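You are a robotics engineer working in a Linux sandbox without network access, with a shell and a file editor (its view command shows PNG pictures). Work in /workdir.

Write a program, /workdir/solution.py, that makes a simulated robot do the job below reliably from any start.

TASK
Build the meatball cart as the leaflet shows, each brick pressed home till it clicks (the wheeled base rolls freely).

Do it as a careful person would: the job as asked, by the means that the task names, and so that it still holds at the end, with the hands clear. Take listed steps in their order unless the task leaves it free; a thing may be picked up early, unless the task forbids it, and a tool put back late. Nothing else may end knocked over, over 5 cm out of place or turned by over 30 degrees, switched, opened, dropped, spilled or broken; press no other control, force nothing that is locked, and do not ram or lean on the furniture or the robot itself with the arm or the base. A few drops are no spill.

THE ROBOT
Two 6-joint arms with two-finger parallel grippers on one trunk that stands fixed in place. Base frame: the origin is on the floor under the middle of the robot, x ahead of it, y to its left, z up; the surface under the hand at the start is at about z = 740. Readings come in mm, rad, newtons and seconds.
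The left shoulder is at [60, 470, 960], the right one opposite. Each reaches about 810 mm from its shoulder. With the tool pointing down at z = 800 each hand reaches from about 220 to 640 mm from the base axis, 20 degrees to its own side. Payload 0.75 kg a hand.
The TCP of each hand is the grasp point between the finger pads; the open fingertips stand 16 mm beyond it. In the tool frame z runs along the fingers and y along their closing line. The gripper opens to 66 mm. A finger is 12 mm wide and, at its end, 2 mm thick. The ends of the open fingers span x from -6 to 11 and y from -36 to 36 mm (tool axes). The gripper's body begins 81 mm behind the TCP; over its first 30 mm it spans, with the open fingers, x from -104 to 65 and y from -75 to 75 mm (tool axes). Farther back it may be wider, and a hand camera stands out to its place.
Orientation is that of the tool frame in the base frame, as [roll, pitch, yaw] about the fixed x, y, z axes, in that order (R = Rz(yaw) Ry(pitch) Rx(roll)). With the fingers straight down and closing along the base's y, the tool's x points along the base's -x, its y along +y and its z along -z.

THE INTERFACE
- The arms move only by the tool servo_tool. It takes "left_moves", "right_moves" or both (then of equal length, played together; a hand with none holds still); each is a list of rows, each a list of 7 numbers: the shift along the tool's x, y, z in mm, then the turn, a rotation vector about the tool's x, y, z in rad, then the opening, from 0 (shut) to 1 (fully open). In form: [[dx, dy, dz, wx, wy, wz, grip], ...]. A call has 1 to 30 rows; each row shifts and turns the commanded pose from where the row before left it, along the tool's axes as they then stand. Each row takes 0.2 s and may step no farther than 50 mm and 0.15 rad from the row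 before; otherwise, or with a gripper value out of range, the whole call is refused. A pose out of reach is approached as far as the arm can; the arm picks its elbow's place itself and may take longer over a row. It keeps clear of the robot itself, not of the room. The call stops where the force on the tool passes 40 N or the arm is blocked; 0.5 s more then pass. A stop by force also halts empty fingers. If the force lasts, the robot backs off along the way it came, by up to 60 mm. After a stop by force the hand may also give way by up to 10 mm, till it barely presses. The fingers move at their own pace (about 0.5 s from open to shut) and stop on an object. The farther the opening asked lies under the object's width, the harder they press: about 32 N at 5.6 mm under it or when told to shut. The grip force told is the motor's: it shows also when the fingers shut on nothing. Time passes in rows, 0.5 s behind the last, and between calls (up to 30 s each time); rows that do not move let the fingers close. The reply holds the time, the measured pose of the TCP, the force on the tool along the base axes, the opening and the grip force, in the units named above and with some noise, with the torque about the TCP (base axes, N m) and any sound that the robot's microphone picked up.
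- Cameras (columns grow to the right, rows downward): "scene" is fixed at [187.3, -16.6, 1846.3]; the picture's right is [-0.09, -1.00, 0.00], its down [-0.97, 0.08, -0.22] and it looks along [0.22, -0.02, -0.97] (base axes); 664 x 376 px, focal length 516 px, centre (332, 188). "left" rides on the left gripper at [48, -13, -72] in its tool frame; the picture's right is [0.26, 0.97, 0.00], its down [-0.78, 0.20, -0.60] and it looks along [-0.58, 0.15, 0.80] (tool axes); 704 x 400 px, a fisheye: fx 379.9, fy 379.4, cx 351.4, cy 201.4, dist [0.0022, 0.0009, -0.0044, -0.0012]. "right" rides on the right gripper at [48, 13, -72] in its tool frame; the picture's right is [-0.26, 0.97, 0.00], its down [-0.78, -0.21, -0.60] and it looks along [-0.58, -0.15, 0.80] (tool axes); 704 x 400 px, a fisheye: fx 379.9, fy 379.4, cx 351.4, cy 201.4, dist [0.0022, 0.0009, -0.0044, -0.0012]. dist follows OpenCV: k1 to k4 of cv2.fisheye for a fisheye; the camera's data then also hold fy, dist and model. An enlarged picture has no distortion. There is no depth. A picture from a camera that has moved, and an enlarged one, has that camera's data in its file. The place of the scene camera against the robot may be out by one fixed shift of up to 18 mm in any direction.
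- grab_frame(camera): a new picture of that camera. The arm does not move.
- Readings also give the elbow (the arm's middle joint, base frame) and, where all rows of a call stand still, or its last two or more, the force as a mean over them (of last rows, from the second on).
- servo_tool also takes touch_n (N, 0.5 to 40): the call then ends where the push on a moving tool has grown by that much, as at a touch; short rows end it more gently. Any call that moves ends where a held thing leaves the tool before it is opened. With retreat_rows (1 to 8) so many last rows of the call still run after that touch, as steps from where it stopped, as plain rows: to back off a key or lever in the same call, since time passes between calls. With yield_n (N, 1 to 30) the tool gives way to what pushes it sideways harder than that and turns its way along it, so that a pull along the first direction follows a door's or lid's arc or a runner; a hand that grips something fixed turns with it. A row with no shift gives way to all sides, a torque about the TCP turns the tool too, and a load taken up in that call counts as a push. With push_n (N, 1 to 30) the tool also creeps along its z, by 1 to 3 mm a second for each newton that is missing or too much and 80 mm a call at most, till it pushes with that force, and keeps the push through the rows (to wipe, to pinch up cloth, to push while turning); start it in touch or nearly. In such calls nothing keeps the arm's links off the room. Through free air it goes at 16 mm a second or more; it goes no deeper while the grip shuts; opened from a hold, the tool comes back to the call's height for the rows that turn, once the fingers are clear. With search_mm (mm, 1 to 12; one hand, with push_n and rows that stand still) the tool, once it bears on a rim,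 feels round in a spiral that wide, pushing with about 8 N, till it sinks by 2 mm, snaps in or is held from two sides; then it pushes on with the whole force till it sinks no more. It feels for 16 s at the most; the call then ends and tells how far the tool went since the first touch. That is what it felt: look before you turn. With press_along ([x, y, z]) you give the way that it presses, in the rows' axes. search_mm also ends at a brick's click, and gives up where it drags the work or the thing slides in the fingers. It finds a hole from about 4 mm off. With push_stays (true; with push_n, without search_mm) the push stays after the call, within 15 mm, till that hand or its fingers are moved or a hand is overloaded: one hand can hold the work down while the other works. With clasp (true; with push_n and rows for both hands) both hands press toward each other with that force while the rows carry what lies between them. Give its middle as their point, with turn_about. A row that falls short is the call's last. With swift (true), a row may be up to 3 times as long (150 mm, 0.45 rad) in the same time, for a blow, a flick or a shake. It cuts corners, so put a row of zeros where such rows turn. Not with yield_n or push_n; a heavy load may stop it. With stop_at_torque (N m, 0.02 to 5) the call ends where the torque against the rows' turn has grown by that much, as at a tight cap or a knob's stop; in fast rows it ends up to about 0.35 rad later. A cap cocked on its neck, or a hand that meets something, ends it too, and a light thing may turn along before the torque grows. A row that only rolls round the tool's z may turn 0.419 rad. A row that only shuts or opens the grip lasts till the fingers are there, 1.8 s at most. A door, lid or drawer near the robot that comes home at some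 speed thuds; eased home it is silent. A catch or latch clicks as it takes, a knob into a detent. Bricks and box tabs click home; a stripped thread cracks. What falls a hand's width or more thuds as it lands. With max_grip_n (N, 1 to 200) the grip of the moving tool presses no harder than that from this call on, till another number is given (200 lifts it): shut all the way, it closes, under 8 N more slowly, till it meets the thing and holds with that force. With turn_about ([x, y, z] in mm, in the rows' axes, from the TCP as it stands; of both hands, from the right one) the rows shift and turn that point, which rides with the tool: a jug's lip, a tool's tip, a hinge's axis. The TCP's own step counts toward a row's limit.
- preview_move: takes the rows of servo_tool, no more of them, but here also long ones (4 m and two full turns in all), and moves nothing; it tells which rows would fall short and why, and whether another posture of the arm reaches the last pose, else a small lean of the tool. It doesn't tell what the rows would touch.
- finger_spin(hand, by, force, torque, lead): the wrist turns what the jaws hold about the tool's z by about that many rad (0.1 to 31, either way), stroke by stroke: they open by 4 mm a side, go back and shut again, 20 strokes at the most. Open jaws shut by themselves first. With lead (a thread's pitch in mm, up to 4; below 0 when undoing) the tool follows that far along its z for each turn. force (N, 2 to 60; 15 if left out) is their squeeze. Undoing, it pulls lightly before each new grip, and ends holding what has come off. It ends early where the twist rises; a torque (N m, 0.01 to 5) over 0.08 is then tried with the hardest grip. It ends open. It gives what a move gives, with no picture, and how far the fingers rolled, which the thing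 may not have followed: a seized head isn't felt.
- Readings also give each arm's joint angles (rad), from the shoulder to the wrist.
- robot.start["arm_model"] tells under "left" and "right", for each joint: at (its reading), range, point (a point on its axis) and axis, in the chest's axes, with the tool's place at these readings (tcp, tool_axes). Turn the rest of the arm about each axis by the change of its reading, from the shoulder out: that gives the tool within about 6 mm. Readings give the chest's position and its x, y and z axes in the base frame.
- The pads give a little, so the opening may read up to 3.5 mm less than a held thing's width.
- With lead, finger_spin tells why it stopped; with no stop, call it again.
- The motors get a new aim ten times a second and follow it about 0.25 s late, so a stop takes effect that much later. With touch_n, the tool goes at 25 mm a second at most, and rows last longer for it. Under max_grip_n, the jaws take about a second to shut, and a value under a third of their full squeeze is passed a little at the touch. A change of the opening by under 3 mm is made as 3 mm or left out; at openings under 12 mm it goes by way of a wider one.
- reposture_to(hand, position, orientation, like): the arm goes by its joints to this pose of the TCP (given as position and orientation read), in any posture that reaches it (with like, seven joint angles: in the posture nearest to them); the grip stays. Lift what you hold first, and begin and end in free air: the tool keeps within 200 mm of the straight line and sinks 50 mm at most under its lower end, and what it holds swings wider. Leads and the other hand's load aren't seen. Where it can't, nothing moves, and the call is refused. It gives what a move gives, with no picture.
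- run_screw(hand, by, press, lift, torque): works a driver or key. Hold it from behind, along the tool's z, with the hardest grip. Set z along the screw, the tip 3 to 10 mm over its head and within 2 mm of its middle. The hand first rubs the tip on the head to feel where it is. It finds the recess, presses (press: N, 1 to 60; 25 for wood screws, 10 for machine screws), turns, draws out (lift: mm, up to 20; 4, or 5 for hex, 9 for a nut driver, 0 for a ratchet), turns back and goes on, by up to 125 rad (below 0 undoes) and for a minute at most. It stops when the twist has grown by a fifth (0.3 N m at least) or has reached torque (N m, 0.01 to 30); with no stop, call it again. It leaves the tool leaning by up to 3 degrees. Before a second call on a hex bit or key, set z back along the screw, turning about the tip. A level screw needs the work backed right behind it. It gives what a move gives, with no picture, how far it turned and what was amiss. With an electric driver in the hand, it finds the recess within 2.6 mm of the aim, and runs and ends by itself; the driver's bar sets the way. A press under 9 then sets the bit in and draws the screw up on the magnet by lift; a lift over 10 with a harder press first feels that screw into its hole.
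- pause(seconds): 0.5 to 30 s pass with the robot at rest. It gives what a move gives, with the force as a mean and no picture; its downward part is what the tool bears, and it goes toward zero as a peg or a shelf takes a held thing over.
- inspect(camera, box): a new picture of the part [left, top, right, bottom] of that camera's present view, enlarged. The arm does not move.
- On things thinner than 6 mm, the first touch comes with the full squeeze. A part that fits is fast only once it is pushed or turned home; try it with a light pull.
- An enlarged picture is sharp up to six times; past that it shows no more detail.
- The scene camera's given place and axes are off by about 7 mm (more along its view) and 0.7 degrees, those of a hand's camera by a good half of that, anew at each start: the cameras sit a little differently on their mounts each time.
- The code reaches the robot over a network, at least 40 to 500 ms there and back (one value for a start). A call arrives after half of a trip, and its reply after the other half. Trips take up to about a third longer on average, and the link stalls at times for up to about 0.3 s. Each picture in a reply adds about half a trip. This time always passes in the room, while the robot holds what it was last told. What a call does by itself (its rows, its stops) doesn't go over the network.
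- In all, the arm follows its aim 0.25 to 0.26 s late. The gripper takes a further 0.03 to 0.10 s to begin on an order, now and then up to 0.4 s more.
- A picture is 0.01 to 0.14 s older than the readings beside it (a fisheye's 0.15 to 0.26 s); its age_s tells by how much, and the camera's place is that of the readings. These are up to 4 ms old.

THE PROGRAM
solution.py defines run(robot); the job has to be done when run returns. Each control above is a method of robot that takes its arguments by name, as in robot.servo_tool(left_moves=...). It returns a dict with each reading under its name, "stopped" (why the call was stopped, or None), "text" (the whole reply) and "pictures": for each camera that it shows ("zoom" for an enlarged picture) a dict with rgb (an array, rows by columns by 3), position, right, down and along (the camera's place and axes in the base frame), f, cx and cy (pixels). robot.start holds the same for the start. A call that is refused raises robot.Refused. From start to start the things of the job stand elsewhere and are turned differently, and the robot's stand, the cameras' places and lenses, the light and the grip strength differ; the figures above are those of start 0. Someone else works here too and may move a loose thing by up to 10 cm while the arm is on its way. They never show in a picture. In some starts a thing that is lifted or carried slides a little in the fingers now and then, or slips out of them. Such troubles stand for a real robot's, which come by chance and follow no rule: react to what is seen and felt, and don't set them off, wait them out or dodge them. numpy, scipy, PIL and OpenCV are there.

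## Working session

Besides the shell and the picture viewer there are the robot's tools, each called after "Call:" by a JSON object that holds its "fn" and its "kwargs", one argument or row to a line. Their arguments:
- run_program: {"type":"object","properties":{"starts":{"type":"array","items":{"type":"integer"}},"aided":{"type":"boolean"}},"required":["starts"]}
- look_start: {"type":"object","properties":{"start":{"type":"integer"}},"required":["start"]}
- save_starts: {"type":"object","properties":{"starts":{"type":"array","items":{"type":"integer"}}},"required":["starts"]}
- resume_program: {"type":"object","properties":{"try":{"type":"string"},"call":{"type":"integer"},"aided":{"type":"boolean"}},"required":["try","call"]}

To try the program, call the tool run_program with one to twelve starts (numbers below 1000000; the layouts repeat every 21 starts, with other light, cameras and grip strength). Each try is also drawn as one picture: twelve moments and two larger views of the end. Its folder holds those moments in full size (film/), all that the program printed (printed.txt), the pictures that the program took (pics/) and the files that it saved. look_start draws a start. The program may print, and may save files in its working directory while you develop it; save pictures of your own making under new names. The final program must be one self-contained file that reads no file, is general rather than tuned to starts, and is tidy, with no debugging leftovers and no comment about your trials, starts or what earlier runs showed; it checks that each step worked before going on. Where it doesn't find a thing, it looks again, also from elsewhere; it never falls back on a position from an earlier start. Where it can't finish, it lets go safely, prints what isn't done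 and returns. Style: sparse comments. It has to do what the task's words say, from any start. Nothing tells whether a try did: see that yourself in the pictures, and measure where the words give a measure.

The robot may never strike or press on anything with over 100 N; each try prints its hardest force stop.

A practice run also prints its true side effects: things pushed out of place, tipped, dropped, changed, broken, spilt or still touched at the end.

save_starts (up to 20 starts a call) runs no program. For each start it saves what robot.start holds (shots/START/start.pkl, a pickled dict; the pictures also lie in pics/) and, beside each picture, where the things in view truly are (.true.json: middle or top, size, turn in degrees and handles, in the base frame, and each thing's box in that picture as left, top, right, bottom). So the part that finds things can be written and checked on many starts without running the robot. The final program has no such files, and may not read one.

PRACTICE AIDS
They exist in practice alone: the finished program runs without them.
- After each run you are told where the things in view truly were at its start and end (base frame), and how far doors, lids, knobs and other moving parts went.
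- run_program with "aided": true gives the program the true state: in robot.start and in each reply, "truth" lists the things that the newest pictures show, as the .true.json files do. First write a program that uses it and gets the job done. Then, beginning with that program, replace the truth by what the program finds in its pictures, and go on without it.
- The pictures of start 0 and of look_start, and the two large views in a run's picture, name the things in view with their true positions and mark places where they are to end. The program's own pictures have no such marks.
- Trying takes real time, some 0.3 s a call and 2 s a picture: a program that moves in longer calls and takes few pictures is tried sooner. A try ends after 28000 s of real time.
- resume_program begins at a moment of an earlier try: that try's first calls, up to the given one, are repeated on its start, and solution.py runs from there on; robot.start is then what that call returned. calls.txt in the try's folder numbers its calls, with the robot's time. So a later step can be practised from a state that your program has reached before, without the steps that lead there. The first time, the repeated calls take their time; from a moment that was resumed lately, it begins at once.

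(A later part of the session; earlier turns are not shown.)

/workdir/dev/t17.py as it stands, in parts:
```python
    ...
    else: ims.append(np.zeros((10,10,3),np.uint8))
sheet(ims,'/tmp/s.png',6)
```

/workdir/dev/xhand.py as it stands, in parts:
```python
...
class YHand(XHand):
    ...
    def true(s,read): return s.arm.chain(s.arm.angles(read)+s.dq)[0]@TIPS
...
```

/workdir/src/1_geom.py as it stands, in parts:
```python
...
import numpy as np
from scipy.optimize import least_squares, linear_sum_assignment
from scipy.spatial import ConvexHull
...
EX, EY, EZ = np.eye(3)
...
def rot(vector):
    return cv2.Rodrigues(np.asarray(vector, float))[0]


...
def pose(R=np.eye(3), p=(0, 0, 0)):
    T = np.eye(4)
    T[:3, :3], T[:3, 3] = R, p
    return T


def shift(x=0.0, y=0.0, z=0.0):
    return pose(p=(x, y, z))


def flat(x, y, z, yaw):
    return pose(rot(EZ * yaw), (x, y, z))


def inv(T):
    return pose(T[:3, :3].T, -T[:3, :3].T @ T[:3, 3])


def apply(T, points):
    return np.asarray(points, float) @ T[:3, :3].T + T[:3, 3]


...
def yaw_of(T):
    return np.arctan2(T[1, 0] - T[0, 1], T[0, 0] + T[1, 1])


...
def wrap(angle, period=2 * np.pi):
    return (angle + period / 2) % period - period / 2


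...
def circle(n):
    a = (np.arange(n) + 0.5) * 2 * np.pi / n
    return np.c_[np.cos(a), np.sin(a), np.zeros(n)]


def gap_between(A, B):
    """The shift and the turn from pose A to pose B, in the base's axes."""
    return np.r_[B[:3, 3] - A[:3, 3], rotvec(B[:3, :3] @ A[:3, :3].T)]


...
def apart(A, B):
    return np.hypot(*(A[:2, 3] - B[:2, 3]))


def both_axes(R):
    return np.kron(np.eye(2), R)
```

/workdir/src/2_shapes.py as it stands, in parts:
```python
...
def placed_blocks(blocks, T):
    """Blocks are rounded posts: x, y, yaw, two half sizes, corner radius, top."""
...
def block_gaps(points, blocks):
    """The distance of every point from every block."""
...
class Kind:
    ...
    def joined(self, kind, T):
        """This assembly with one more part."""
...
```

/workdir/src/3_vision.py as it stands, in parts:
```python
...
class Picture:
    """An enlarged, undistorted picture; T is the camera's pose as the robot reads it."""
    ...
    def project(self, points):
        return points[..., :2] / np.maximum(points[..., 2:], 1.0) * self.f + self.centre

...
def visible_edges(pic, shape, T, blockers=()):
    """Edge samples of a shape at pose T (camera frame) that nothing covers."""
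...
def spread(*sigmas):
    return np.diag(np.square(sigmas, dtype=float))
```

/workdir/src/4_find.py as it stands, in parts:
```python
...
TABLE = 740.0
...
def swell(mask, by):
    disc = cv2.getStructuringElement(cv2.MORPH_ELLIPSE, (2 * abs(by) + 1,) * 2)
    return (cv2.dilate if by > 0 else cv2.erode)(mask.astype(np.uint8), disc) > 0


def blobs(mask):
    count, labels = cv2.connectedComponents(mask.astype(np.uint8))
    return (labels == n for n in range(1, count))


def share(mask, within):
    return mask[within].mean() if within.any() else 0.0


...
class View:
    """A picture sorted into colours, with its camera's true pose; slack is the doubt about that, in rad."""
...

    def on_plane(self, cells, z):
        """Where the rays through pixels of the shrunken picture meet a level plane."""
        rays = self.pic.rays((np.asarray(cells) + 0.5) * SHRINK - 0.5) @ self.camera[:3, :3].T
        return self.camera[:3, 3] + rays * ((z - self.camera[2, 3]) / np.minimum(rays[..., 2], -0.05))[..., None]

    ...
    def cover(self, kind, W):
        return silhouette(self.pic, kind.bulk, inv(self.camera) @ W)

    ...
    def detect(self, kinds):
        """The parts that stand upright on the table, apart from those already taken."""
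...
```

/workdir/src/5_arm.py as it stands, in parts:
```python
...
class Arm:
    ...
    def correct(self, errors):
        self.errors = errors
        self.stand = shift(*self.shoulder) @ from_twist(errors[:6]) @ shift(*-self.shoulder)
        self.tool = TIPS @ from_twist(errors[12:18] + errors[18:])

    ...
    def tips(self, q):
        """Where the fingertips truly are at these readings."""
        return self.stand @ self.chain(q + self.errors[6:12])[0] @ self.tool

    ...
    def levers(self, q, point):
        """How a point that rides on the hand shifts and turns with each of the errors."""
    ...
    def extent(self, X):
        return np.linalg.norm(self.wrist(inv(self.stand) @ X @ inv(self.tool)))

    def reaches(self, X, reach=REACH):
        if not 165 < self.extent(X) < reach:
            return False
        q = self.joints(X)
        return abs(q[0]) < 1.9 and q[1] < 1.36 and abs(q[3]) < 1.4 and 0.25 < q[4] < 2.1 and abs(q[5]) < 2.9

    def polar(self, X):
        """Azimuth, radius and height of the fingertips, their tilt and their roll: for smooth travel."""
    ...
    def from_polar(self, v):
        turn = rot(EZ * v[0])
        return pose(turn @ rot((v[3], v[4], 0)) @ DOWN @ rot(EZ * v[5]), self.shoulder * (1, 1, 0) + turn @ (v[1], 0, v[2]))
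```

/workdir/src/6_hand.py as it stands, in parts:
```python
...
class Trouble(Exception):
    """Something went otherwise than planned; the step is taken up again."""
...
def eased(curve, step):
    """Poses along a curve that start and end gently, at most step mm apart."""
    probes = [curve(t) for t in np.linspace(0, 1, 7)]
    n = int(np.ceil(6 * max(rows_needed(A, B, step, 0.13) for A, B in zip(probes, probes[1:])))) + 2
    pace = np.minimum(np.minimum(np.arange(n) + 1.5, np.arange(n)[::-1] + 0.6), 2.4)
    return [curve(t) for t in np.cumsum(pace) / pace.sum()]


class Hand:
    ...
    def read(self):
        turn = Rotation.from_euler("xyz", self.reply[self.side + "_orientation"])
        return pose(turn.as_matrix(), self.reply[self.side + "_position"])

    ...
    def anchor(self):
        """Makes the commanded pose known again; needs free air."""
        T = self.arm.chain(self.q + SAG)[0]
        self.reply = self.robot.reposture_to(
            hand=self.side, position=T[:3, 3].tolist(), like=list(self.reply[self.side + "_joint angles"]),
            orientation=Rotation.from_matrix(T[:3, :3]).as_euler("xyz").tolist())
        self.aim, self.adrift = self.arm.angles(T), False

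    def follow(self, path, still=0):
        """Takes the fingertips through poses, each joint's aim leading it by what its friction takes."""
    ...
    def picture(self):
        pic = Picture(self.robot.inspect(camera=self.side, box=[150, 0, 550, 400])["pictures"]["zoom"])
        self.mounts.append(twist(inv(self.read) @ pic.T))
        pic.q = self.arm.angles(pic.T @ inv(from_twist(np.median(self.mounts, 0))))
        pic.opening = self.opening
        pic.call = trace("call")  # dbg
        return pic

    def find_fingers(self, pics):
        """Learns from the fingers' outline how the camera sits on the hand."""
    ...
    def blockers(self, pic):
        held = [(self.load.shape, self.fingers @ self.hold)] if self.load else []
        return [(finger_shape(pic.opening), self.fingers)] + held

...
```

```bash
cd /workdir/src; cat > 7_scene.py <<'E'


# ---------------------------------------------------------------- what is where

CELL, CORNER, CELLS = 5.0, np.array([0.0, -1000.0]), (240, 400)
LEAFLET_WIDTH, LEAFLET_HEIGHT, LEAFLET_LEAN = 420.0, 275.0, 0.38


def cells_of(points):
    index = ((np.asarray(points)[..., :2] - CORNER) // CELL).astype(int).clip(0, np.array(CELLS) - 1)
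    return index[..., 0], index[..., 1]


def nearest_turn(W, like, period):
    """W, turned by its part's symmetry so that it is most like another pose."""
    turn = yaw_of(inv(W) @ like)
    return W @ flat(0, 0, 0, turn - wrap(turn, period))


def level(W):
    return flat(W[0, 3], W[1, 3], TABLE, yaw_of(W))


class Part:
    def __init__(self, kind, W):
        self.kind, self.pose, self.votes = kind, W, {}

    @property
    def blocks(self):
        return placed_blocks(self.kind.blocks, self.pose)


class Scene:
    """The table, the leaflet and the loose parts. One Kalman filter holds the parts' poses and both arms' errors."""

    def __init__(self, hands):
        self.hands, self.parts = hands, []
        self.stock = list(STOCK)  # what ought to stand on the table
        self.last_seen = {}
        self.cover = spread(*ERRORS, *ERRORS)
        self.postures = [np.zeros(6) for _ in hands]
        self.inset = None  # how far each cell lies inside the table's edge
        self.leaflet, self.leaflet_half = None, 0.0

    def slot(self, owner):
        if isinstance(owner, Hand):
            return self.hands.index(owner) * len(ERRORS) + np.arange(len(ERRORS))
        return 2 * len(ERRORS) + 3 * self.parts.index(owner) + np.arange(3)

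    def add(self, kind, W):
        self.parts.append(Part(kind, level(W)))
        self.cover = block_diag(self.cover, spread(40, 40, 0.5))
        return self.parts[-1]

    def remove(self, part):
        self.cover = np.delete(np.delete(self.cover, self.slot(part), 0), self.slot(part), 1)
        self.parts.remove(part)
        self.last_seen[part.kind] = part.pose

    def loosen(self, part, mm):
        self.cover[self.slot(part), self.slot(part)] += np.square([mm, mm, mm / 40])

    def of_kind(self, kind):
        return [part for part in self.parts if part.kind is kind]

    def missing(self):
        return [kind for kind in dict.fromkeys(self.stock) if len(self.of_kind(kind)) < self.stock.count(kind)]

    def sensitivity(self, hand, q, point, part=None):
        H = np.zeros((6, len(self.cover)))
        H[:, self.slot(hand)] = hand.arm.levers(q, point)
        if part:
            H[[0, 1, 5], self.slot(part)] = -1
        return H

    def doubt(self, hand, q, part):
        """How far off a part may appear, in mm."""
        H = self.sensitivity(hand, q, part.pose[:3, 3], part)[:2]
        return np.sqrt(np.trace(H @ self.cover @ H.T))

    def absorb(self, hand, pic, part, fit):
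        """Corrects the filter by one sighting."""
        camera = hand.arm.tips(pic.q) @ inv(hand.fingers)
        seen = camera @ fit.T
        miss = gap_between(nearest_turn(seen, part.pose, part.kind.period), part.pose)
        miss[5] *= part.kind.nx > 1
        ray = np.r_[seen[:3, 3] - camera[:3, 3], 0, 0, 0]
        by_size = 0.3 * np.linalg.norm(ray) / (pic.f * np.hypot(*part.kind.half))
        noise = (3 * both_axes(seen[:3, :3]) @ fit.cover @ both_axes(seen[:3, :3]).T
                 + np.outer(ray, ray) * by_size ** 2 + spread(0.15, 0.15, 0.2, 0.004, 0.004, 0.002))
        H = self.sensitivity(hand, pic.q, seen[:3, 3], part)

        def surprise():
            return miss @ np.linalg.solve(H @ self.cover @ H.T + noise, miss)

        if surprise() > 25:
            self.loosen(part, 1 + np.hypot(*miss[:2]) + 40 * abs(miss[5]))
        trace("absorb", pic.call, hand.side, part.kind.name, fit.support, fit.quality, miss, surprise(), np.linalg.norm(ray))  # dbg
        gain = np.linalg.solve(H @ self.cover @ H.T + noise * max(1, surprise() / 6), H @ self.cover).T
        change = gain @ miss
        self.cover -= gain @ H @ self.cover
        self.cover = (self.cover + self.cover.T) / 2
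        for each in self.hands:
            each.arm.correct(each.arm.errors + change[self.slot(each)])
        for each in self.parts:
            x, y, turn = change[self.slot(each)]
            each.pose = pose(rot(EZ * turn) @ each.pose[:3, :3], each.pose[:3, 3] + (x, y, 0))

    def view(self, hand, pic):
        """The picture from where the filter puts its camera, with what lies off the table masked."""
        n, wobble = self.hands.index(hand), self.slot(hand)[18:]
        keep = np.exp(-np.linalg.norm(pic.q - self.postures[n]) / 0.5)
        self.postures[n] = pic.q
        self.cover[wobble] *= keep
        self.cover[:, wobble] *= keep
        self.cover[wobble, wobble] += (1 - keep ** 2) * ERRORS[18:] ** 2
        hand.arm.correct(np.r_[hand.arm.errors[:18], hand.arm.errors[18:] * keep])
        camera = hand.arm.tips(pic.q) @ inv(hand.fingers)
        H = self.sensitivity(hand, pic.q, camera[:3, 3])[2:5]
        sigma = np.sqrt(np.diag(H @ self.cover @ H.T)) / (camera[2, 3] - TABLE, 1, 1)
        view = View(pic, camera, min(0.045, 0.005 + 1.5 * sigma.max()), hand.blockers(pic))
        if self.inset is not None:
            ground = view.ground()
            view.mask_out((self.inset[cells_of(ground)] <= 0) | (self.leaflet_gaps(ground) < -3))
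        return view

    def list_parts(self, hand, pic):
        """Adds to the candidates what one picture of the survey shows."""
        view = self.view(hand, pic)
        for fit in sorted(view.detect(KINDS), key=lambda fit: (STOCK.count(fit.kind), -fit.count)):
            if view.slack > 0.025 and (fit.kind.ny == 1 or fit.quality < 0.7):
                continue
            W = hand.arm.tips(pic.q) @ inv(hand.fingers) @ fit.T
            gaps = [apart(W, part.pose) / (12 + min(40, 3 * self.doubt(hand, pic.q, part)) * (part.kind is fit.kind))
                    for part in self.parts]
            part = self.parts[np.argmin(gaps)] if min(gaps, default=1) < 1 else self.add(fit.kind, W)
            for kind, vote in fit.votes.items():
                part.votes[kind] = part.votes.get(kind, 0) + vote
            if part.kind is not fit.kind and max(part.votes, key=part.votes.get) is fit.kind:
                part.kind, part.pose = fit.kind, level(W)
                self.loosen(part, 10)
            if part.kind is fit.kind:
                self.absorb(hand, pic, part, fit)
        return view

    def take_stock(self):
        """Keeps the candidates that best make up the leaflet's parts."""
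        votes = np.array([[part.votes.get(kind, 0) for kind in STOCK] for part in self.parts]).reshape(-1, len(STOCK))
        chosen = {self.parts[a]: STOCK[b] for a, b in zip(*linear_sum_assignment(-votes)) if votes[a, b] > 0.35}
        for part in list(self.parts):
            note("  ", part.kind.name, part.pose[:2, 3].round(), round(np.degrees(yaw_of(part.pose))), {k.name[:9]: round(float(v), 1) for k, v in part.votes.items()}, "" if chosen.get(part) is part.kind else "-> " + (chosen[part].name if part in chosen else "dropped")) if chosen.get(part) is not part.kind else 0  # dbg
            if part not in chosen:
                self.remove(part)
            elif part.kind is not chosen[part]:
                part.kind = chosen[part]
                self.loosen(part, 6)

    def chart(self, views):
        """Finds the table's top and the foot of the leaflet."""
        wood, rim = np.zeros(CELLS, bool), np.zeros(CELLS, bool)
        for view in views:
            ground = view.ground()
            near = np.linalg.norm(ground - view.camera[:3, 3], axis=-1) < 800
            wood[cells_of(ground[swell(view.wood, -2) & near])] = True
            for blob in blobs(swell(swell(view.colour["white"], 2), -2)):
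                if blob.sum() > 1800:
                    rim[cells_of(ground[blob & near & swell(view.wood, 5)])] = True
        top = max(blobs(swell(swell(wood, -2), 2)), key=np.sum)
        hull = cv2.convexHull(np.argwhere(top)[:, ::-1].astype(np.int32))
        top = cv2.fillConvexPoly(np.zeros(CELLS, np.uint8), hull, 1)
        self.inset = cv2.distanceTransform(swell(top, 1).astype(np.uint8), cv2.DIST_L2, 5) * CELL
        points = (np.argwhere(rim) + 0.5) * CELL + CORNER
        points = points[points[:, 0] > 420]
        while len(points) > 20:
            lines = [(np.sum(np.abs(depths - d) < 4), yaw, d) for yaw in np.arange(-0.4, 0.41, 0.01)
                     for depths in [points @ (np.cos(yaw), np.sin(yaw))]
                     for d in [np.argmax(np.bincount((depths / 4).astype(int).clip(0))) * 4 + 2]]
            count, yaw, d = max(lines)
            if count < 20:
                break
            local = apply(inv(flat(0, 0, 0, yaw) @ shift(d)), np.c_[points, np.zeros(len(points))])
            low, high = np.percentile(local[np.abs(local[:, 0]) < 4, 1], (1, 99))
            self.leaflet = flat(0, 0, 0, yaw) @ shift(d - 3, (low + high) / 2, TABLE)
            self.leaflet_half = LEAFLET_WIDTH / 2 + abs(LEAFLET_WIDTH - high + low) / 2 + 5
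            points = points[local[:, 0] < -25]

    def learn(self, shots):
        """Calibrates the arms on the survey's pictures, then reads the pictures again."""
        for hand, pic in shots:
            self.list_parts(hand, pic)
            pic.gradients.clear()
        self.chart(self.view(hand, pic) for hand, pic in shots)
        for part in list(self.parts):
            self.remove(part)
        self.cover *= 2
        for hand, pic in shots:
            self.list_parts(hand, pic)
            pic.gradients.clear()
        self.take_stock()

    def study(self, hand, pic, focus=None):
        """Brings the parts in a picture up to date. Returns their fits."""
        view, fits = self.view(hand, pic), {}
        if focus in self.parts:
            self.loosen(focus, 1.0)
        for part in sorted(self.parts, key=lambda part: part is not focus):
            shown = view.cover(part.kind, part.pose) & ~view.covered & ~view.taken
            if shown.sum() < 60:
                continue
            span = 1.5 * np.clip(round(1 + 1.3 * self.doubt(hand, pic.q, part)), 2, 5)
            fit = view.fit(part.kind, part.pose, span, np.array([-1.5, 0, 1.5]) / np.hypot(*part.kind.half), view.taken, 2)
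            trace("track", pic.call, part.kind, fit.T, fit.support, fit.quality, fit.count, fit.share, part is focus, view.blockers)  # dbg
            if fit.quality > 0.5 or (fit.support > 0.6 and fit.count > 35 and part is focus):
                fits[part] = fit
                view.taken |= swell(fit.mask, 2)
            elif share(view.wood, shown) > 0.7 and shown.sum() > 0.4 * fit.mask.sum() and fit.share > 0.3:
                note("gone:", part.kind.name, part.pose[:2, 3].round(), pic.call)  # dbg
                self.remove(part)
            else:
                view.taken |= shown & (fit.share < 0.4)
        for fit in view.detect(list(dict.fromkeys(self.stock))):
            others = sorted((part for part in self.of_kind(fit.kind) if part not in fits), key=lambda p: apart(p.pose, fit.pose))
            there = [part for part in self.parts if apart(part.pose, fit.pose) < 12]
            if others and others[0] in there:
                part = others[0]
            elif fit.quality < 0.68 or any(part in fits or part.kind in fit.votes for part in there):
                continue
            elif fit.kind in self.missing():
                part = self.add(fit.kind, fit.pose)
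            elif others and apart(others[0].pose, fit.pose) < 130:
                part = others[0]
            else:
                continue
            note("found:", part.kind.name, part.pose[:2, 3].round(), "->", fit.pose[:2, 3].round(), round(fit.quality, 2), pic.call)  # dbg
            trace("track", pic.call, part.kind, fit.T, fit.support, fit.quality, fit.count, fit.share, part is focus, view.blockers)  # dbg
            self.loosen(part, apart(part.pose, fit.pose) + 5)
            part.pose = nearest_turn(level(fit.pose), part.pose, part.kind.period)
            fits[part] = fit
        for part, fit in fits.items():
            self.absorb(hand, pic, part, fit)
        return fits

    def leaflet_gaps(self, points):
        if self.leaflet is None:
            return np.full(np.shape(points)[:-1], 1000.0)
        x, y, z = np.moveaxis(apply(inv(self.leaflet), points), -1, 0)
        face = z * np.sin(LEAFLET_LEAN) - x * np.cos(LEAFLET_LEAN)
        return np.maximum.reduce([face, np.abs(y) - self.leaflet_half, z - LEAFLET_HEIGHT])

    def blocks(self, without=None):
        return np.vstack([np.zeros((0, 7))] + [part.blocks for part in self.parts if part is not without])

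    def clearance(self, points, blocks):
        """The least distance of some points from the blocks and the leaflet, up to 25 mm."""
        gap = min(25.0, self.leaflet_gaps(points).min() - 3)
        points = points[points[:, 2] < blocks[:, 6].max(initial=0) + 25]
        if len(points):
            size = np.hypot(blocks[:, 3:4], blocks[:, 4:5]) + 25
            near = ((blocks[:, :2] + size > points[:, :2].min(0)) & (blocks[:, :2] - size < points[:, :2].max(0))).all(1)
            gap = block_gaps(points, blocks[near & (blocks[:, 6] + 25 > points[:, 2].min())]).min(initial=gap)
        return gap

    def route(self, hand, goal, margin):
        """Waypoints, in the arm's polar terms, of the lowest clear way to a pose."""
        arm, outline, blocks = hand.arm, hand.outline(), self.blocks()
        a, b = arm.polar(hand.tips), arm.polar(goal)

        def clear(v, w):
            count = 2 + int(np.abs((v - w) * (max(v[1], w[1]), 1, 1, 130, 130, 130)).max() / 12)
            for X in map(arm.from_polar, np.linspace(v, w, count)):
                points = apply(X, outline)
                if (min(self.clearance(points, blocks), points[:, 2].min() - TABLE) < margin
                        or not 150 < arm.extent(X) < STRETCH):
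                    return False
            return True

        for radius, height in itertools.product((1000, 450, 330), np.arange(min(a[2], b[2]), 1080, 10)):
            ends = [np.r_[v[:2], max(v[2], height), v[3:]] for v in (a, b)]
            way = [ends[0], *(np.r_[v[0], min(v[1], radius), v[2:]] for v in ends), ends[1]]
            if all(clear(v, w) for v, w in zip(way, way[1:])):
                return [a, *way, b]
        raise Trouble("no clear way for the " + hand.side + " hand")
E
sed -i 's/^from scipy.optimize import least_squares, linear_sum_assignment/from scipy.linalg import block_diag\nfrom scipy.optimize import linear_sum_assignment/' 1_geom.py
python3 - <<'E'
p='/workdir/src/4_find.py';s=open(p).read()
s=s.replace('''    def on_plane(self''','''    def mask_out(self, mask):
        self.covered |= mask
        for pixels in (self.wood, *self.colour.values()):
            pixels &= ~mask

    def on_plane(self''')
open(p,'w').write(s)
E
cat > 9_job.py <<'E'


# ---------------------------------------------------------------- the job

def lookouts(radius, tilt, azimuths):
    return [(azimuth, radius, 1050, 0, tilt, 0) for azimuth in azimuths]


# For the left arm; the right one's are mirrored.
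PARK = (0.3, 333, 1050, 0, 0.44, 0)
SURVEY = lookouts(333, 0.44, (0.3, -0.12, -0.54, -0.92, -1.25)) + lookouts(450, 0.3, (-0.85, -0.5, -0.1))
SECOND_LOOKS = lookouts(280, 0.5, (0.1, -0.33, -0.73, -1.1)) + lookouts(430, 0.35, (-1.05, -0.68, -0.3, 0.15))


class Job:
    def __init__(self, robot):
        self.hands = [Hand(robot, side) for side in ("left", "right")]
        self.scene = Scene(self.hands)

    def lookout(self, hand, place):
        return hand.arm.from_polar(np.array(place) * (hand.outward, 1, 1, 1, 1, 1))

    def travel(self, hand, goal, still=0):
        """Goes to a pose over whatever is in between; the other hand makes room first."""
        way = self.scene.route(hand, goal, 14)
        path = [X for v, w in zip(way, way[1:]) if np.abs((v - w) * (300, 1, 1, 100, 100, 100)).max() > 0.5
                for X in eased(lambda t: hand.arm.from_polar(v + (w - v) * t), 35 if hand.load else 45)] or [goal]
        other = self.hands[hand is self.hands[0]]
        if min(apart(X, other.tips) for X in path) < 340 and apart(other.tips, self.lookout(other, PARK)) > 30:
            self.park(other)
        hand.follow(path, still)

    def park(self, hand):
        way = self.scene.route(hand, self.lookout(hand, PARK), 14)
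        hand.follow([X for v, w in zip(way, way[1:]) if np.abs(v - w).max() > 0.01
                     for X in eased(lambda t: hand.arm.from_polar(v + (w - v) * t), 45)])

    def survey(self):
        shots = []
        for hand in self.hands:
            hand.grip = OPEN
            hand.anchor()
            self.park(hand)
        for hand in self.hands:
            pics = []
            for place in SURVEY:
                self.travel(hand, self.lookout(hand, place), still=2)
                pics.append(hand.picture())
            hand.find_fingers(pics)
            shots += [(hand, pic) for pic in pics]
        trace("shots", shots)  # dbg
        self.scene.learn(shots)
E
cat > ../dev/load.py <<'E'
import glob,os,pickle,time,json
import numpy as np
np.set_printoptions(precision=2,suppress=True,linewidth=200)
TRACE=[];CALLS=[0]
def note(*a): print(f'[{CALLS[0]}]',*a,flush=True)
def trace(what,*a):
    if what=='call': return CALLS[0]
    if what=='track': a=(a[0],a[1].name if a[1].name!='cart' else len(a[1].bulk)-5,*a[2:-1],[(None if n==0 else [k.name for k in KINDS if k.shape is s][:1],T) for n,(s,T) in enumerate(a[-1])])
    if what=='shots': a=([(h.side,p.call,p.q,p.opening,h.fingers) for h,p in a[0]],)
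    TRACE.append((what,CALLS[0],*a))
for _f in sorted(glob.glob(globals().get('SRC','/workdir/src')+'/*.py')):
    exec(compile(open(_f).read(),_f,'exec'),globals())
class Counted:
    def __init__(s,robot): s._r=robot;s.start=robot.start;s.Refused=robot.Refused
    def __getattr__(s,n):
        f=getattr(s._r,n)
        def call(*a,**k):
            CALLS[0]+=1;r=f(*a,**k)
            if n!='inspect': TRACE.append(('reply',CALLS[0],n,{a:b for a,b in r.items() if a not in('pictures','text')}))
            if r.get('heard'): note('heard',r['heard'])
            return r
        return call
def save_trace(robot): pickle.dump(dict(trace=TRACE,start={k:v for k,v in robot.start.items() if k!='pictures'}),open('trace.pkl','wb'))
def load_pic(run,call):
    d=json.load(open(f'{run}/pics/{call:03d}_zoom.json'));d['rgb']=cv2.imread(f'{run}/pics/{call:03d}_zoom.png')[:,:,::-1]
    p=Picture(d);p.call=call;return p
def overlay(pic,items,scale=1.0,crop=None):
    im=pic.rgb.copy()
    if scale!=1: im=cv2.resize(im,None,fx=scale,fy=scale,interpolation=cv2.INTER_CUBIC)
    for it in items:
        shape,T=it[:2]; bl=it[2] if len(it)>2 else ()
        P,t,k=visible_edges(pic,shape,T,bl)
        for (u,v),kk in zip(pic.project(apply(T,P)),k):
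            cv2.circle(im,(int(((u+.5)*scale-.5)*16),int(((v+.5)*scale-.5)*16)),14,[(0,255,0),(255,0,255),(0,255,255),(255,255,0)][kk],-1,cv2.LINE_AA,4)
    return im
def sheet(ims,out,cols=3):
    h=max(i.shape[0] for i in ims);w=max(i.shape[1] for i in ims)
    W=np.zeros((h*((len(ims)+cols-1)//cols),w*cols,3),np.uint8)
    for n,i in enumerate(ims): W[n//cols*h:n//cols*h+i.shape[0],n%cols*w:n%cols*w+i.shape[1]]=i
    cv2.imwrite(out,W[:,:,::-1])
NAMES={'dark grey wheeled base':BASE,'blue two-by-four brick':BLUE,'white one-by-four brick':BAR,'light green round brick':GREEN,'yellow three-by-four building plate':COUNTER,'grey round brick':GREY,'black two-by-two building plate':LID,'orange two-by-two brick':ORANGE,'white round brick':BOWLS,'red round brick':CHILLI,'brown round brick':SOY,'white one-by-four window frame':WINDOW,'red two-by-eight building plate':ROOF,'red two-by-three sloped brick':SLOPE}
def truth(start):
    seen={}
    for c in ['scene','left','right']:
        for t in json.load(open(f'/workdir/shots/{start}/pics/000_{c}.true.json'))['things']: seen[(t['name'],tuple(t['centre']))]=t
    return [(NAMES[t['name']],flat(*t['centre'][:2],740,np.radians(t['yaw']))) for t in seen.values()]
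E
cat ../runs/011_start0/pics/007_zoom.json; cat > ../solution.py <<'E'
exec(open('/workdir/dev/load.py').read())
def run(robot):
    try: main(Counted(robot))
    finally: save_trace(robot)
def main(robot):
    t=time.process_time()
    J=Job(robot);J.survey();S=J.scene
    note('cpu',time.process_time()-t,'missing',[k.name for k in S.missing()],'leaflet',S.leaflet[:2,3],yaw_of(S.leaflet),S.leaflet_half)
    for h in J.hands: note(h.arm.errors[:18]*np.array([1,1,1,1e3,1e3,1e3]+[1e3]*6+[1,1,1,1e3,1e3,1e3]))
    trace('parts',[(p.kind.name,p.pose) for p in S.parts],S.inset)
    for k in (CHILLI,SOY,SLOPE,WINDOW,GREEN,LID,BASE):
        for p in S.of_kind(k)[:1]:
            h=min(J.hands,key=lambda h:np.hypot(*(p.pose[:2,3]-h.arm.shoulder[:2])))
            d=p.pose[:2,3]-h.arm.shoulder[:2];az=np.arctan2(d[1],d[0]);r=np.hypot(*d)
            for roll,up,tilt,back in ((0,25,0,0),(2,12,0,0),(-2,12,0,0),(2.8,15,-.4,0)):
                X=h.arm.from_polar([az,r,740+k.height+up,0,tilt,roll])@shift(back)
                if not h.arm.reaches(X) or S.clearance(apply(X,h.outline()),S.blocks())<8: continue
                J.travel(h,X,still=2);f=S.study(h,h.picture(),p)
                note(k.name,[(q.kind.name[:9],round(g.quality,2)) for q,g in f.items()])
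    note('cpu',time.process_time()-t)
E
```

```text
{"position": [369.1, 554.8, 1139.3], "right": [-0.5099, 0.855, 0.0951], "down": [0.851, 0.485, 0.2015], "along": [0.1261, 0.1837, -0.9749], "f": 538.9, "cx": 355.0, "cy": 355.0, "age_s": 0.192}
```

Call:
{"fn": "run_program", "kwargs": {
  "starts": [0,6]
}}

```text
start 0: the program ran to its end; ended at 223 s after 88 calls; force stops 0; side effects: none; picture: runs/012_start0/film.png
truly, at the start (base frame, mm): dark grey wheeled base middle [520.0, -4.0, 758.0], turned 179.0 degrees; blue two-by-four brick middle [307.0, -173.0, 752.0], turned -87.0 degrees; blue two-by-four brick middle [415.0, 317.0, 752.0], turned -3.0 degrees; white one-by-four brick middle [276.0, 293.0, 752.0], turned 94.0 degrees; light green round brick middle [440.0, -232.0, 752.0], turned 150.0 degrees; yellow three-by-four building plate middle [220.0, -361.0, 745.0], turned 111.0 degrees; yellow three-by-four building plate middle [567.0, 137.0, 745.0], turned 76.0 degrees; grey round brick middle [434.0, -513.0, 752.0], turned -97.0 degrees; black two-by-two building plate middle [462.0, -144.0, 745.0], turned 84.0 degrees; orange two-by-two brick middle [320.0, -81.0, 752.0], turned 88.0 degrees; white round brick middle [218.0, -99.0, 752.0], turned 33.0 degrees; red round brick middle [263.0, 174.0, 752.0], turned 104.0 degrees; brown round brick middle [407.0, -73.0, 752.0], turned 11.0 degrees; white one-by-four window frame middle [406.0, 93.0, 761.0], turned -110.0 degrees; white one-by-four window frame middle [503.0, -220.0, 761.0], turned -121.0 degrees; red two-by-eight building plate middle [352.0, -298.0, 745.0], turned -4.0 degrees
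truly, at the end (base frame, mm): dark grey wheeled base middle [520.0, -4.0, 758.0], turned 179.0 degrees; blue two-by-four brick middle [307.0, -173.0, 752.0], turned -87.0 degrees; blue two-by-four brick middle [415.0, 317.0, 752.0], turned -3.0 degrees; white one-by-four brick middle [276.0, 293.0, 752.0], turned 94.0 degrees; light green round brick middle [440.0, -232.0, 752.0], turned 150.0 degrees; yellow three-by-four building plate middle [220.0, -361.0, 745.0], turned 111.0 degrees; yellow three-by-four building plate middle [567.0, 137.0, 745.0], turned 76.0 degrees; grey round brick middle [434.0, -513.0, 752.0], turned -97.0 degrees; black two-by-two building plate middle [462.0, -144.0, 745.0], turned 84.0 degrees; orange two-by-two brick middle [320.0, -81.0, 752.0], turned 88.0 degrees; white round brick middle [218.0, -99.0, 752.0], turned 33.0 degrees; red round brick middle [297.0, 212.0, 752.0], turned 103.0 degrees; brown round brick middle [407.0, -73.0, 752.0], turned 11.0 degrees; white one-by-four window frame middle [406.0, 93.0, 761.0], turned -110.0 degrees; white one-by-four window frame middle [503.0, -220.0, 761.0], turned -121.0 degrees; red two-by-eight building plate middle [352.0, -298.0, 745.0], turned -4.0 degrees
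2   1.23   0.86   0.72   2.7   -3.22  -0.09]
[36] [ -1.8   -0.64  -2.02   0.02  -0.92   0.02   4.91  -0.63  -1.18  24.12 -37.47  -5.57   0.58   0.17   0.81  -2.89  -3.19  -0.26]
[38] gone: red 1x1 round brick [261. 176.] 38
[38] found: red 1x1 round brick [295. 216.] -> [295. 216.] 0.69 38
[38] red 1x1 round brick [('orange 2x', np.float64(0.88)), ('window fr', np.float64(0.83)), ('red slope', np.float64(0.61)), ('red 1x1 r', np.float64(0.69))]
[40] red 1x1 round brick []
[43] red 1x1 round brick [('white 1x4', np.float64(0.87)), ('blue 2x4 ', np.float64(0.9)), ('red 1x1 r', np.float64(0.81))]
[46] brown 1x1 round brick [('brown 1x1', np.float64(0.65)), ('wheeled b', np.float64(0.95)), ('yellow 3x', np.float64(0.94)), ('black 2x2', np.float64(0.7))]
[48] brown 1x1 round brick [('brown 1x1', np.float64(0.77)), ('black 2x2', np.float64(0.81)), ('window fr', np.float64(0.66)), ('red 2x8 p', np.float64(0.82)), ('green rou', np.float64(0.88))]
[51] brown 1x1 round brick [('brown 1x1', np.float64(0.71)), ('orange 2x', np.float64(0.94))]
[54] brown 1x1 round brick [('brown 1x1', np.float64(0.78))]
[56] red sloped brick [('red slope', np.float64(0.7))]
[58] red sloped brick [('red slope', np.float64(0.64)), ('white 2x2', np.float64(0.58)), ('blue 2x4 ', np.float64(0.96))]
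[61] red sloped brick [('red slope', np.float64(0.62))]
[64] window frame [('window fr', np.float64(0.89)), ('wheeled b', np.float64(0.9))]
[66] window frame [('window fr', np.float64(0.74)), ('red slope', np.float64(0.7))]
[69] window frame [('window fr', np.float64(0.9)), ('white 2x2', np.float64(0.94)), ('blue 2x4 ', np.float64(0.93))]
[72] green round brick [('green rou', np.float64(0.81)), ('black 2x2', np.float64(0.6)), ('window fr', np.float64(0.85))]
[74] green round brick [('green rou', np.float64(0.64)), ('orange 2x', np.float64(0.87)), ('blue 2x4 ', np.float64(0.95))]
[77] green round brick [('green rou', np.float64(0.74)), ('red 2x8 p', np.float64(0.77))]
[80] black 2x2 plate [('black 2x2', np.float64(0.82))]
[82] black 2x2 plate [('black 2x2', np.float64(0.7)), ('window fr', np.float64(0.76)), ('red 2x8 p', np.float64(0.6)), ('green rou', np.float64(0.8))]
[85] found: red sloped brick [347.  21.] -> [352.  16.] 0.43 85
[85] black 2x2 plate [('black 2x2', np.float64(0.62)), ('orange 2x', np.float64(0.95)), ('brown 1x1', np.float64(0.82)), ('red slope', np.float64(0.43))]
[88] black 2x2 plate [('black 2x2', np.float64(0.7)), ('green rou', np.float64(0.62))]
[88] cpu 31.958470669999997

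start 6: the program ran to its end; ended at 224 s after 82 calls; force stops 0; side effects: none; picture: runs/012_start6/film.png
truly, at the start (base frame, mm): dark grey wheeled base middle [682.0, 161.0, 758.0], turned -76.0 degrees; blue two-by-four brick middle [632.0, -543.0, 752.0], turned -91.0 degrees; blue two-by-four brick middle [637.0, 37.0, 752.0], turned -124.0 degrees; white one-by-four brick middle [559.0, 66.0, 752.0], turned -121.0 degrees; light green round brick middle [589.0, -421.0, 752.0], turned 22.0 degrees; yellow three-by-four building plate middle [424.0, -624.0, 745.0], turned -90.0 degrees; yellow three-by-four building plate middle [486.0, -40.0, 745.0], turned 34.0 degrees; grey round brick middle [455.0, -364.0, 752.0], turned -118.0 degrees; black two-by-two building plate middle [519.0, -338.0, 745.0], turned 7.0 degrees; orange two-by-two brick middle [402.0, 280.0, 752.0], turned 83.0 degrees; white round brick middle [387.0, -99.0, 752.0], turned -161.0 degrees; red round brick middle [489.0, -153.0, 752.0], turned 126.0 degrees; brown round brick middle [553.0, 9.0, 752.0], turned -158.0 degrees; white one-by-four window frame middle [428.0, 389.0, 761.0], turned 59.0 degrees; white one-by-four window frame middle [434.0, -195.0, 761.0], turned -176.0 degrees; red two-by-eight building plate middle [572.0, -236.0, 745.0], turned 19.0 degrees
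truly, at the end (base frame, mm): dark grey wheeled base middle [682.0, 161.0, 758.0], turned -76.0 degrees; blue two-by-four brick middle [632.0, -543.0, 752.0], turned -91.0 degrees; blue two-by-four brick middle [637.0, 37.0, 752.0], turned -124.0 degrees; white one-by-four brick middle [559.0, 66.0, 752.0], turned -121.0 degrees; light green round brick middle [589.0, -421.0, 752.0], turned 22.0 degrees; yellow three-by-four building plate middle [424.0, -624.0, 745.0], turned -90.0 degrees; yellow three-by-four building plate middle [486.0, -40.0, 745.0], turned 34.0 degrees; grey round brick middle [455.0, -364.0, 752.0], turned -118.0 degrees; black two-by-two building plate middle [519.0, -338.0, 745.0], turned 7.0 degrees; orange two-by-two brick middle [402.0, 280.0, 752.0], turned 83.0 degrees; white round brick middle [387.0, -99.0, 752.0], turned -161.0 degrees; red round brick middle [489.0, -153.0, 752.0], turned 126.0 degrees; brown round brick middle [553.0, 9.0, 752.0], turned -158.0 degrees; white one-by-four window frame middle [428.0, 389.0, 761.0], turned 59.0 degrees; white one-by-four window frame middle [434.0, -195.0, 761.0], turned -176.0 degrees; red two-by-eight building plate middle [572.0, -236.0, 745.0], turned 19.0 degrees
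 left [np.float64(0.99), np.float64(0.98), np.float64(0.98), np.float64(0.97)] [-2.63 -2.39  5.49] [0.02 0.01 0.01]
[36] fingers right [np.float64(0.99), np.float64(0.99), np.float64(0.98), np.float64(0.98)] [ 3.24  4.06 -7.57] [0.   0.01 0.  ]
[36]    black 2x2 plate [749. 107.] 14 {'black 2x2': 0.3} -> dropped
[36]    grey round brick [713. 109.] 13 {'grey roun': 0.2} -> dropped
[36]    red 1x1 round brick [558. 324.] 0 {'red 1x1 r': 0.4} -> dropped
[36]    red 1x1 round brick [569. 336.] 0 {'red 1x1 r': 0.4} -> dropped
[36]    red sloped brick [ 533. -251.] 14 {'red slope': 0.2} -> dropped
[36] cpu 27.594447881 missing [] leaflet [788.14 -87.33] -0.0399999999999997 216.1170044033206
[36] [ -2.66   0.76  -1.15  -3.6    5.48  -0.05 -11.81   7.99 -16.9   16.32 -57.68 -59.97   0.75  -0.04   0.62  -2.22  -3.91  -1.95]
[36] [  2.04  -1.11  -2.7    2.37  -2.71  -0.09 -20.12  -3.95   4.97  47.13  -5.4   -6.56   0.88  -0.73   0.65   2.25  -0.65  -2.83]
[38] red 1x1 round brick [('red 1x1 r', np.float64(0.76)), ('blue 2x4 ', np.float64(0.95))]
[40] red 1x1 round brick [('red 1x1 r', np.float64(0.76)), ('window fr', np.float64(0.52)), ('red 2x8 p', np.float64(0.74)), ('black 2x2', np.float64(0.96)), ('grey roun', np.float64(0.55))]
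[42] red 1x1 round brick [('red 1x1 r', np.float64(0.79)), ('window fr', np.float64(0.7))]
[44] red sloped brick [('red slope', np.float64(0.74))]
[46] red sloped brick [('red slope', np.float64(0.66)), ('white 2x2', np.float64(0.73)), ('red slope', np.float64(0.53))]
[49] red sloped brick [('red slope', np.float64(0.65))]
[52] red sloped brick [('red slope', np.float64(0.68))]
[54] window frame [('window fr', np.float64(0.86)), ('red slope', np.float64(0.73))]
[56] window frame [('window fr', np.float64(0.89)), ('orange 2x', np.float64(0.88))]
[59] window frame [('window fr', np.float64(0.86))]
[62] window frame [('window fr', np.float64(0.88))]
[64] green round brick [('green rou', np.float64(0.87))]
[66] green round brick [('green rou', np.float64(0.83)), ('yellow ro', np.float64(0.85))]
[69] green round brick [('green rou', np.float64(0.78)), ('red 2x8 p', np.float64(0.94)), ('black 2x2', np.float64(0.84))]
[72] green round brick [('green rou', np.float64(0.78))]
[74] black 2x2 plate [('black 2x2', np.float64(0.84))]
[76] black 2x2 plate [('black 2x2', np.float64(0.77))]
[79] black 2x2 plate [('black 2x2', np.float64(0.78))]
[82] black 2x2 plate [('black 2x2', np.float64(0.69)), ('grey roun', np.float64(0.72))]
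[82] cpu 30.87117275
```

```bash
cd /workdir; python3 - <<'E'
p='dev/load.py';s=open(p).read()
s=s.replace("def note(*a): print(f'[{CALLS[0]}]',*a,flush=True)","""np.set_printoptions(legacy='1.25')
def note(*a):
    with open('notes.txt','a') as f: print(f'[{CALLS[0]}]',*a,file=f)""")
s+='''
BYNAME={k.name:k for k in KINDS}
def cart_at(n):
    k=BASE
    for _,kind,T in LEAFLET[:n]: k=k.joined(kind,T)
    return k
def kind_of(x): return BYNAME[x] if isinstance(x,str) else cart_at(x)
def load_trace(run): return pickle.load(open(run+'/trace.pkl','rb'))['trace']
'''
open(p,'w').write(s)
E
cat > dev/show.py <<'E'
# show.py run calls [o=overlay] [z=zoom on focus]
import sys
exec(open('/workdir/dev/load.py').read())
ims=[];opt=sys.argv[-1] if not sys.argv[-1][0].isdigit() else '';args=sys.argv[1:-1] if opt else sys.argv[1:]
for run,calls in zip(args[::2],args[1::2]):
  run=glob.glob(f'/workdir/runs/{run}*')[0];TR=load_trace(run)
  for c in map(int,calls.split(',')):
    pic=load_pic(run,c);T=[t for t in TR if t[0]=='track' and t[2]==c]
    items=[(kind_of(t[3]).shape,t[4]) for t in T]+[(kind_of(t[3]).shape,t[4]) for t in TR if t[0]=='held' and t[2]==c]
    sc=2 if 'z' in opt else 1
    im=overlay(pic,items if 'o' in opt else [],sc)
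    if 'g' in opt: im=(255*(im/255.)**.6).astype(np.uint8)
    if 'z' in opt:
        f=[(kind_of(t[3]),t[4]) for t in TR if t[0]=='held' and t[2]==c]+[(kind_of(t[3]),t[4]) for t in T if t[9]]
        u,v=(pic.project(apply(f[0][1],[0,0,f[0][0].height/2]))*2).clip(250,1408-250).astype(int) if f else (704,704);im=im[v-250:v+250,u-250:u+250].copy()
    if 's' in opt: im=cv2.resize(im,None,fx=.7,fy=.7,interpolation=cv2.INTER_AREA)
    cv2.putText(im,str(c),(5,25),0,.9,(255,255,0),2);ims.append(im)
sheet(ims,'/tmp/s.png',min(len(ims),4 if ('z' in opt or 's' in opt) else 3))
E
python3 dev/show.py 012_start0 43,51,54,56,58,61,66,69 012_start6 40,46,52,72 ozg
```

```text
Traceback (most recent call last):
  File "/workdir/dev/show.py", line 8, in <module>
    pic=load_pic(run,c);T=[t for t in TR if t[0]=='track' and t[2]==c]
  File "<string>", line 27, in load_pic
FileNotFoundError: [Errno 2] No such file or directory: '/workdir/runs/012_start0/pics/043_zoom.json'
```

View /tmp/s.png

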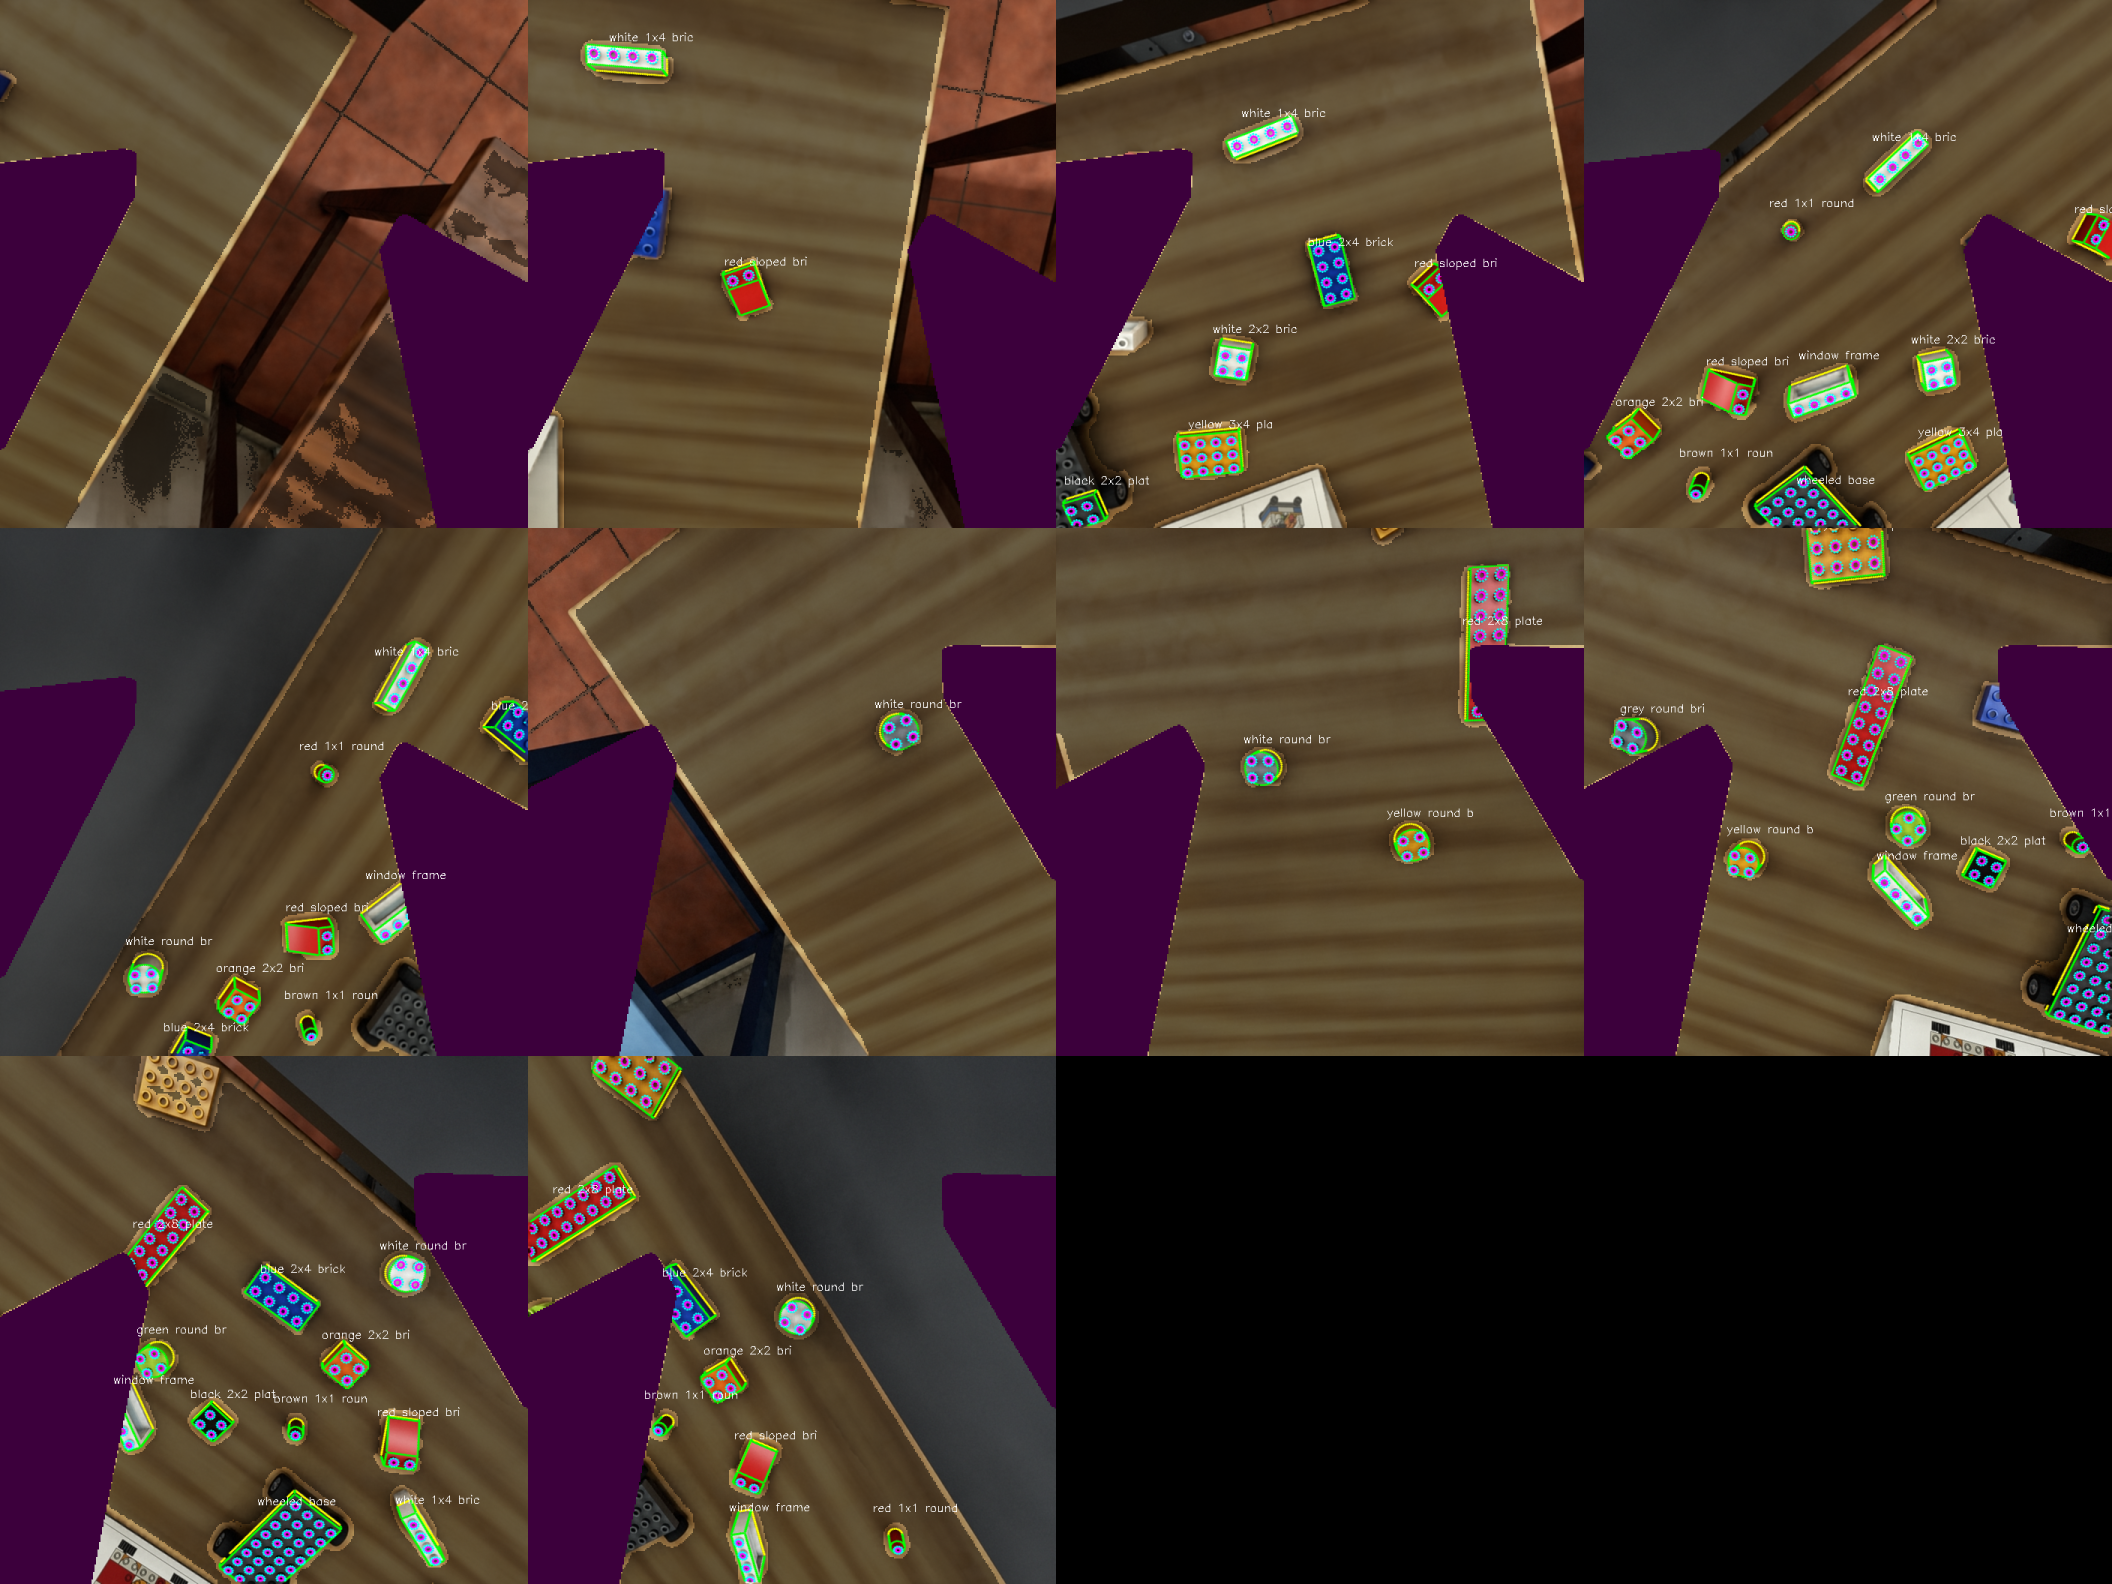

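```bash
cd /workdir; ls runs/012_start0/pics | grep png | tr '\n' ' '; grep -n inspect runs/012_start0/calls.txt | head -40 | cut -d: -f1 | tr '\n' ' '
```

```text
000_left.png 000_right.png 000_scene.png 007_zoom.png 010_zoom.png 012_zoom.png 014_zoom.png 017_zoom.png 019_zoom.png 021_zoom.png 024_zoom.png 026_zoom.png 028_zoom.png 031_zoom.png 033_zoom.png 035_zoom.png 038_zoom.png 040_zoom.png 042_zoom.png 045_zoom.png 047_zoom.png 052_zoom.png 056_zoom.png 059_zoom.png 063_zoom.png 067_zoom.png 070_zoom.png 072_zoom.png 076_zoom.png 080_zoom.png 083_zoom.png 087_zoom.png 090_zoom.png 093_zoom.png 097_zoom.png 100_zoom.png 103_zoom.png 106_zoom.png 110_zoom.png 6 8 10 12 14 16 18 20 22 24 26 28 30 32 34 36 38 40 43 46 48 51 54 56 58 61 64 66 69 72 74 77 80 82 85 88 
```

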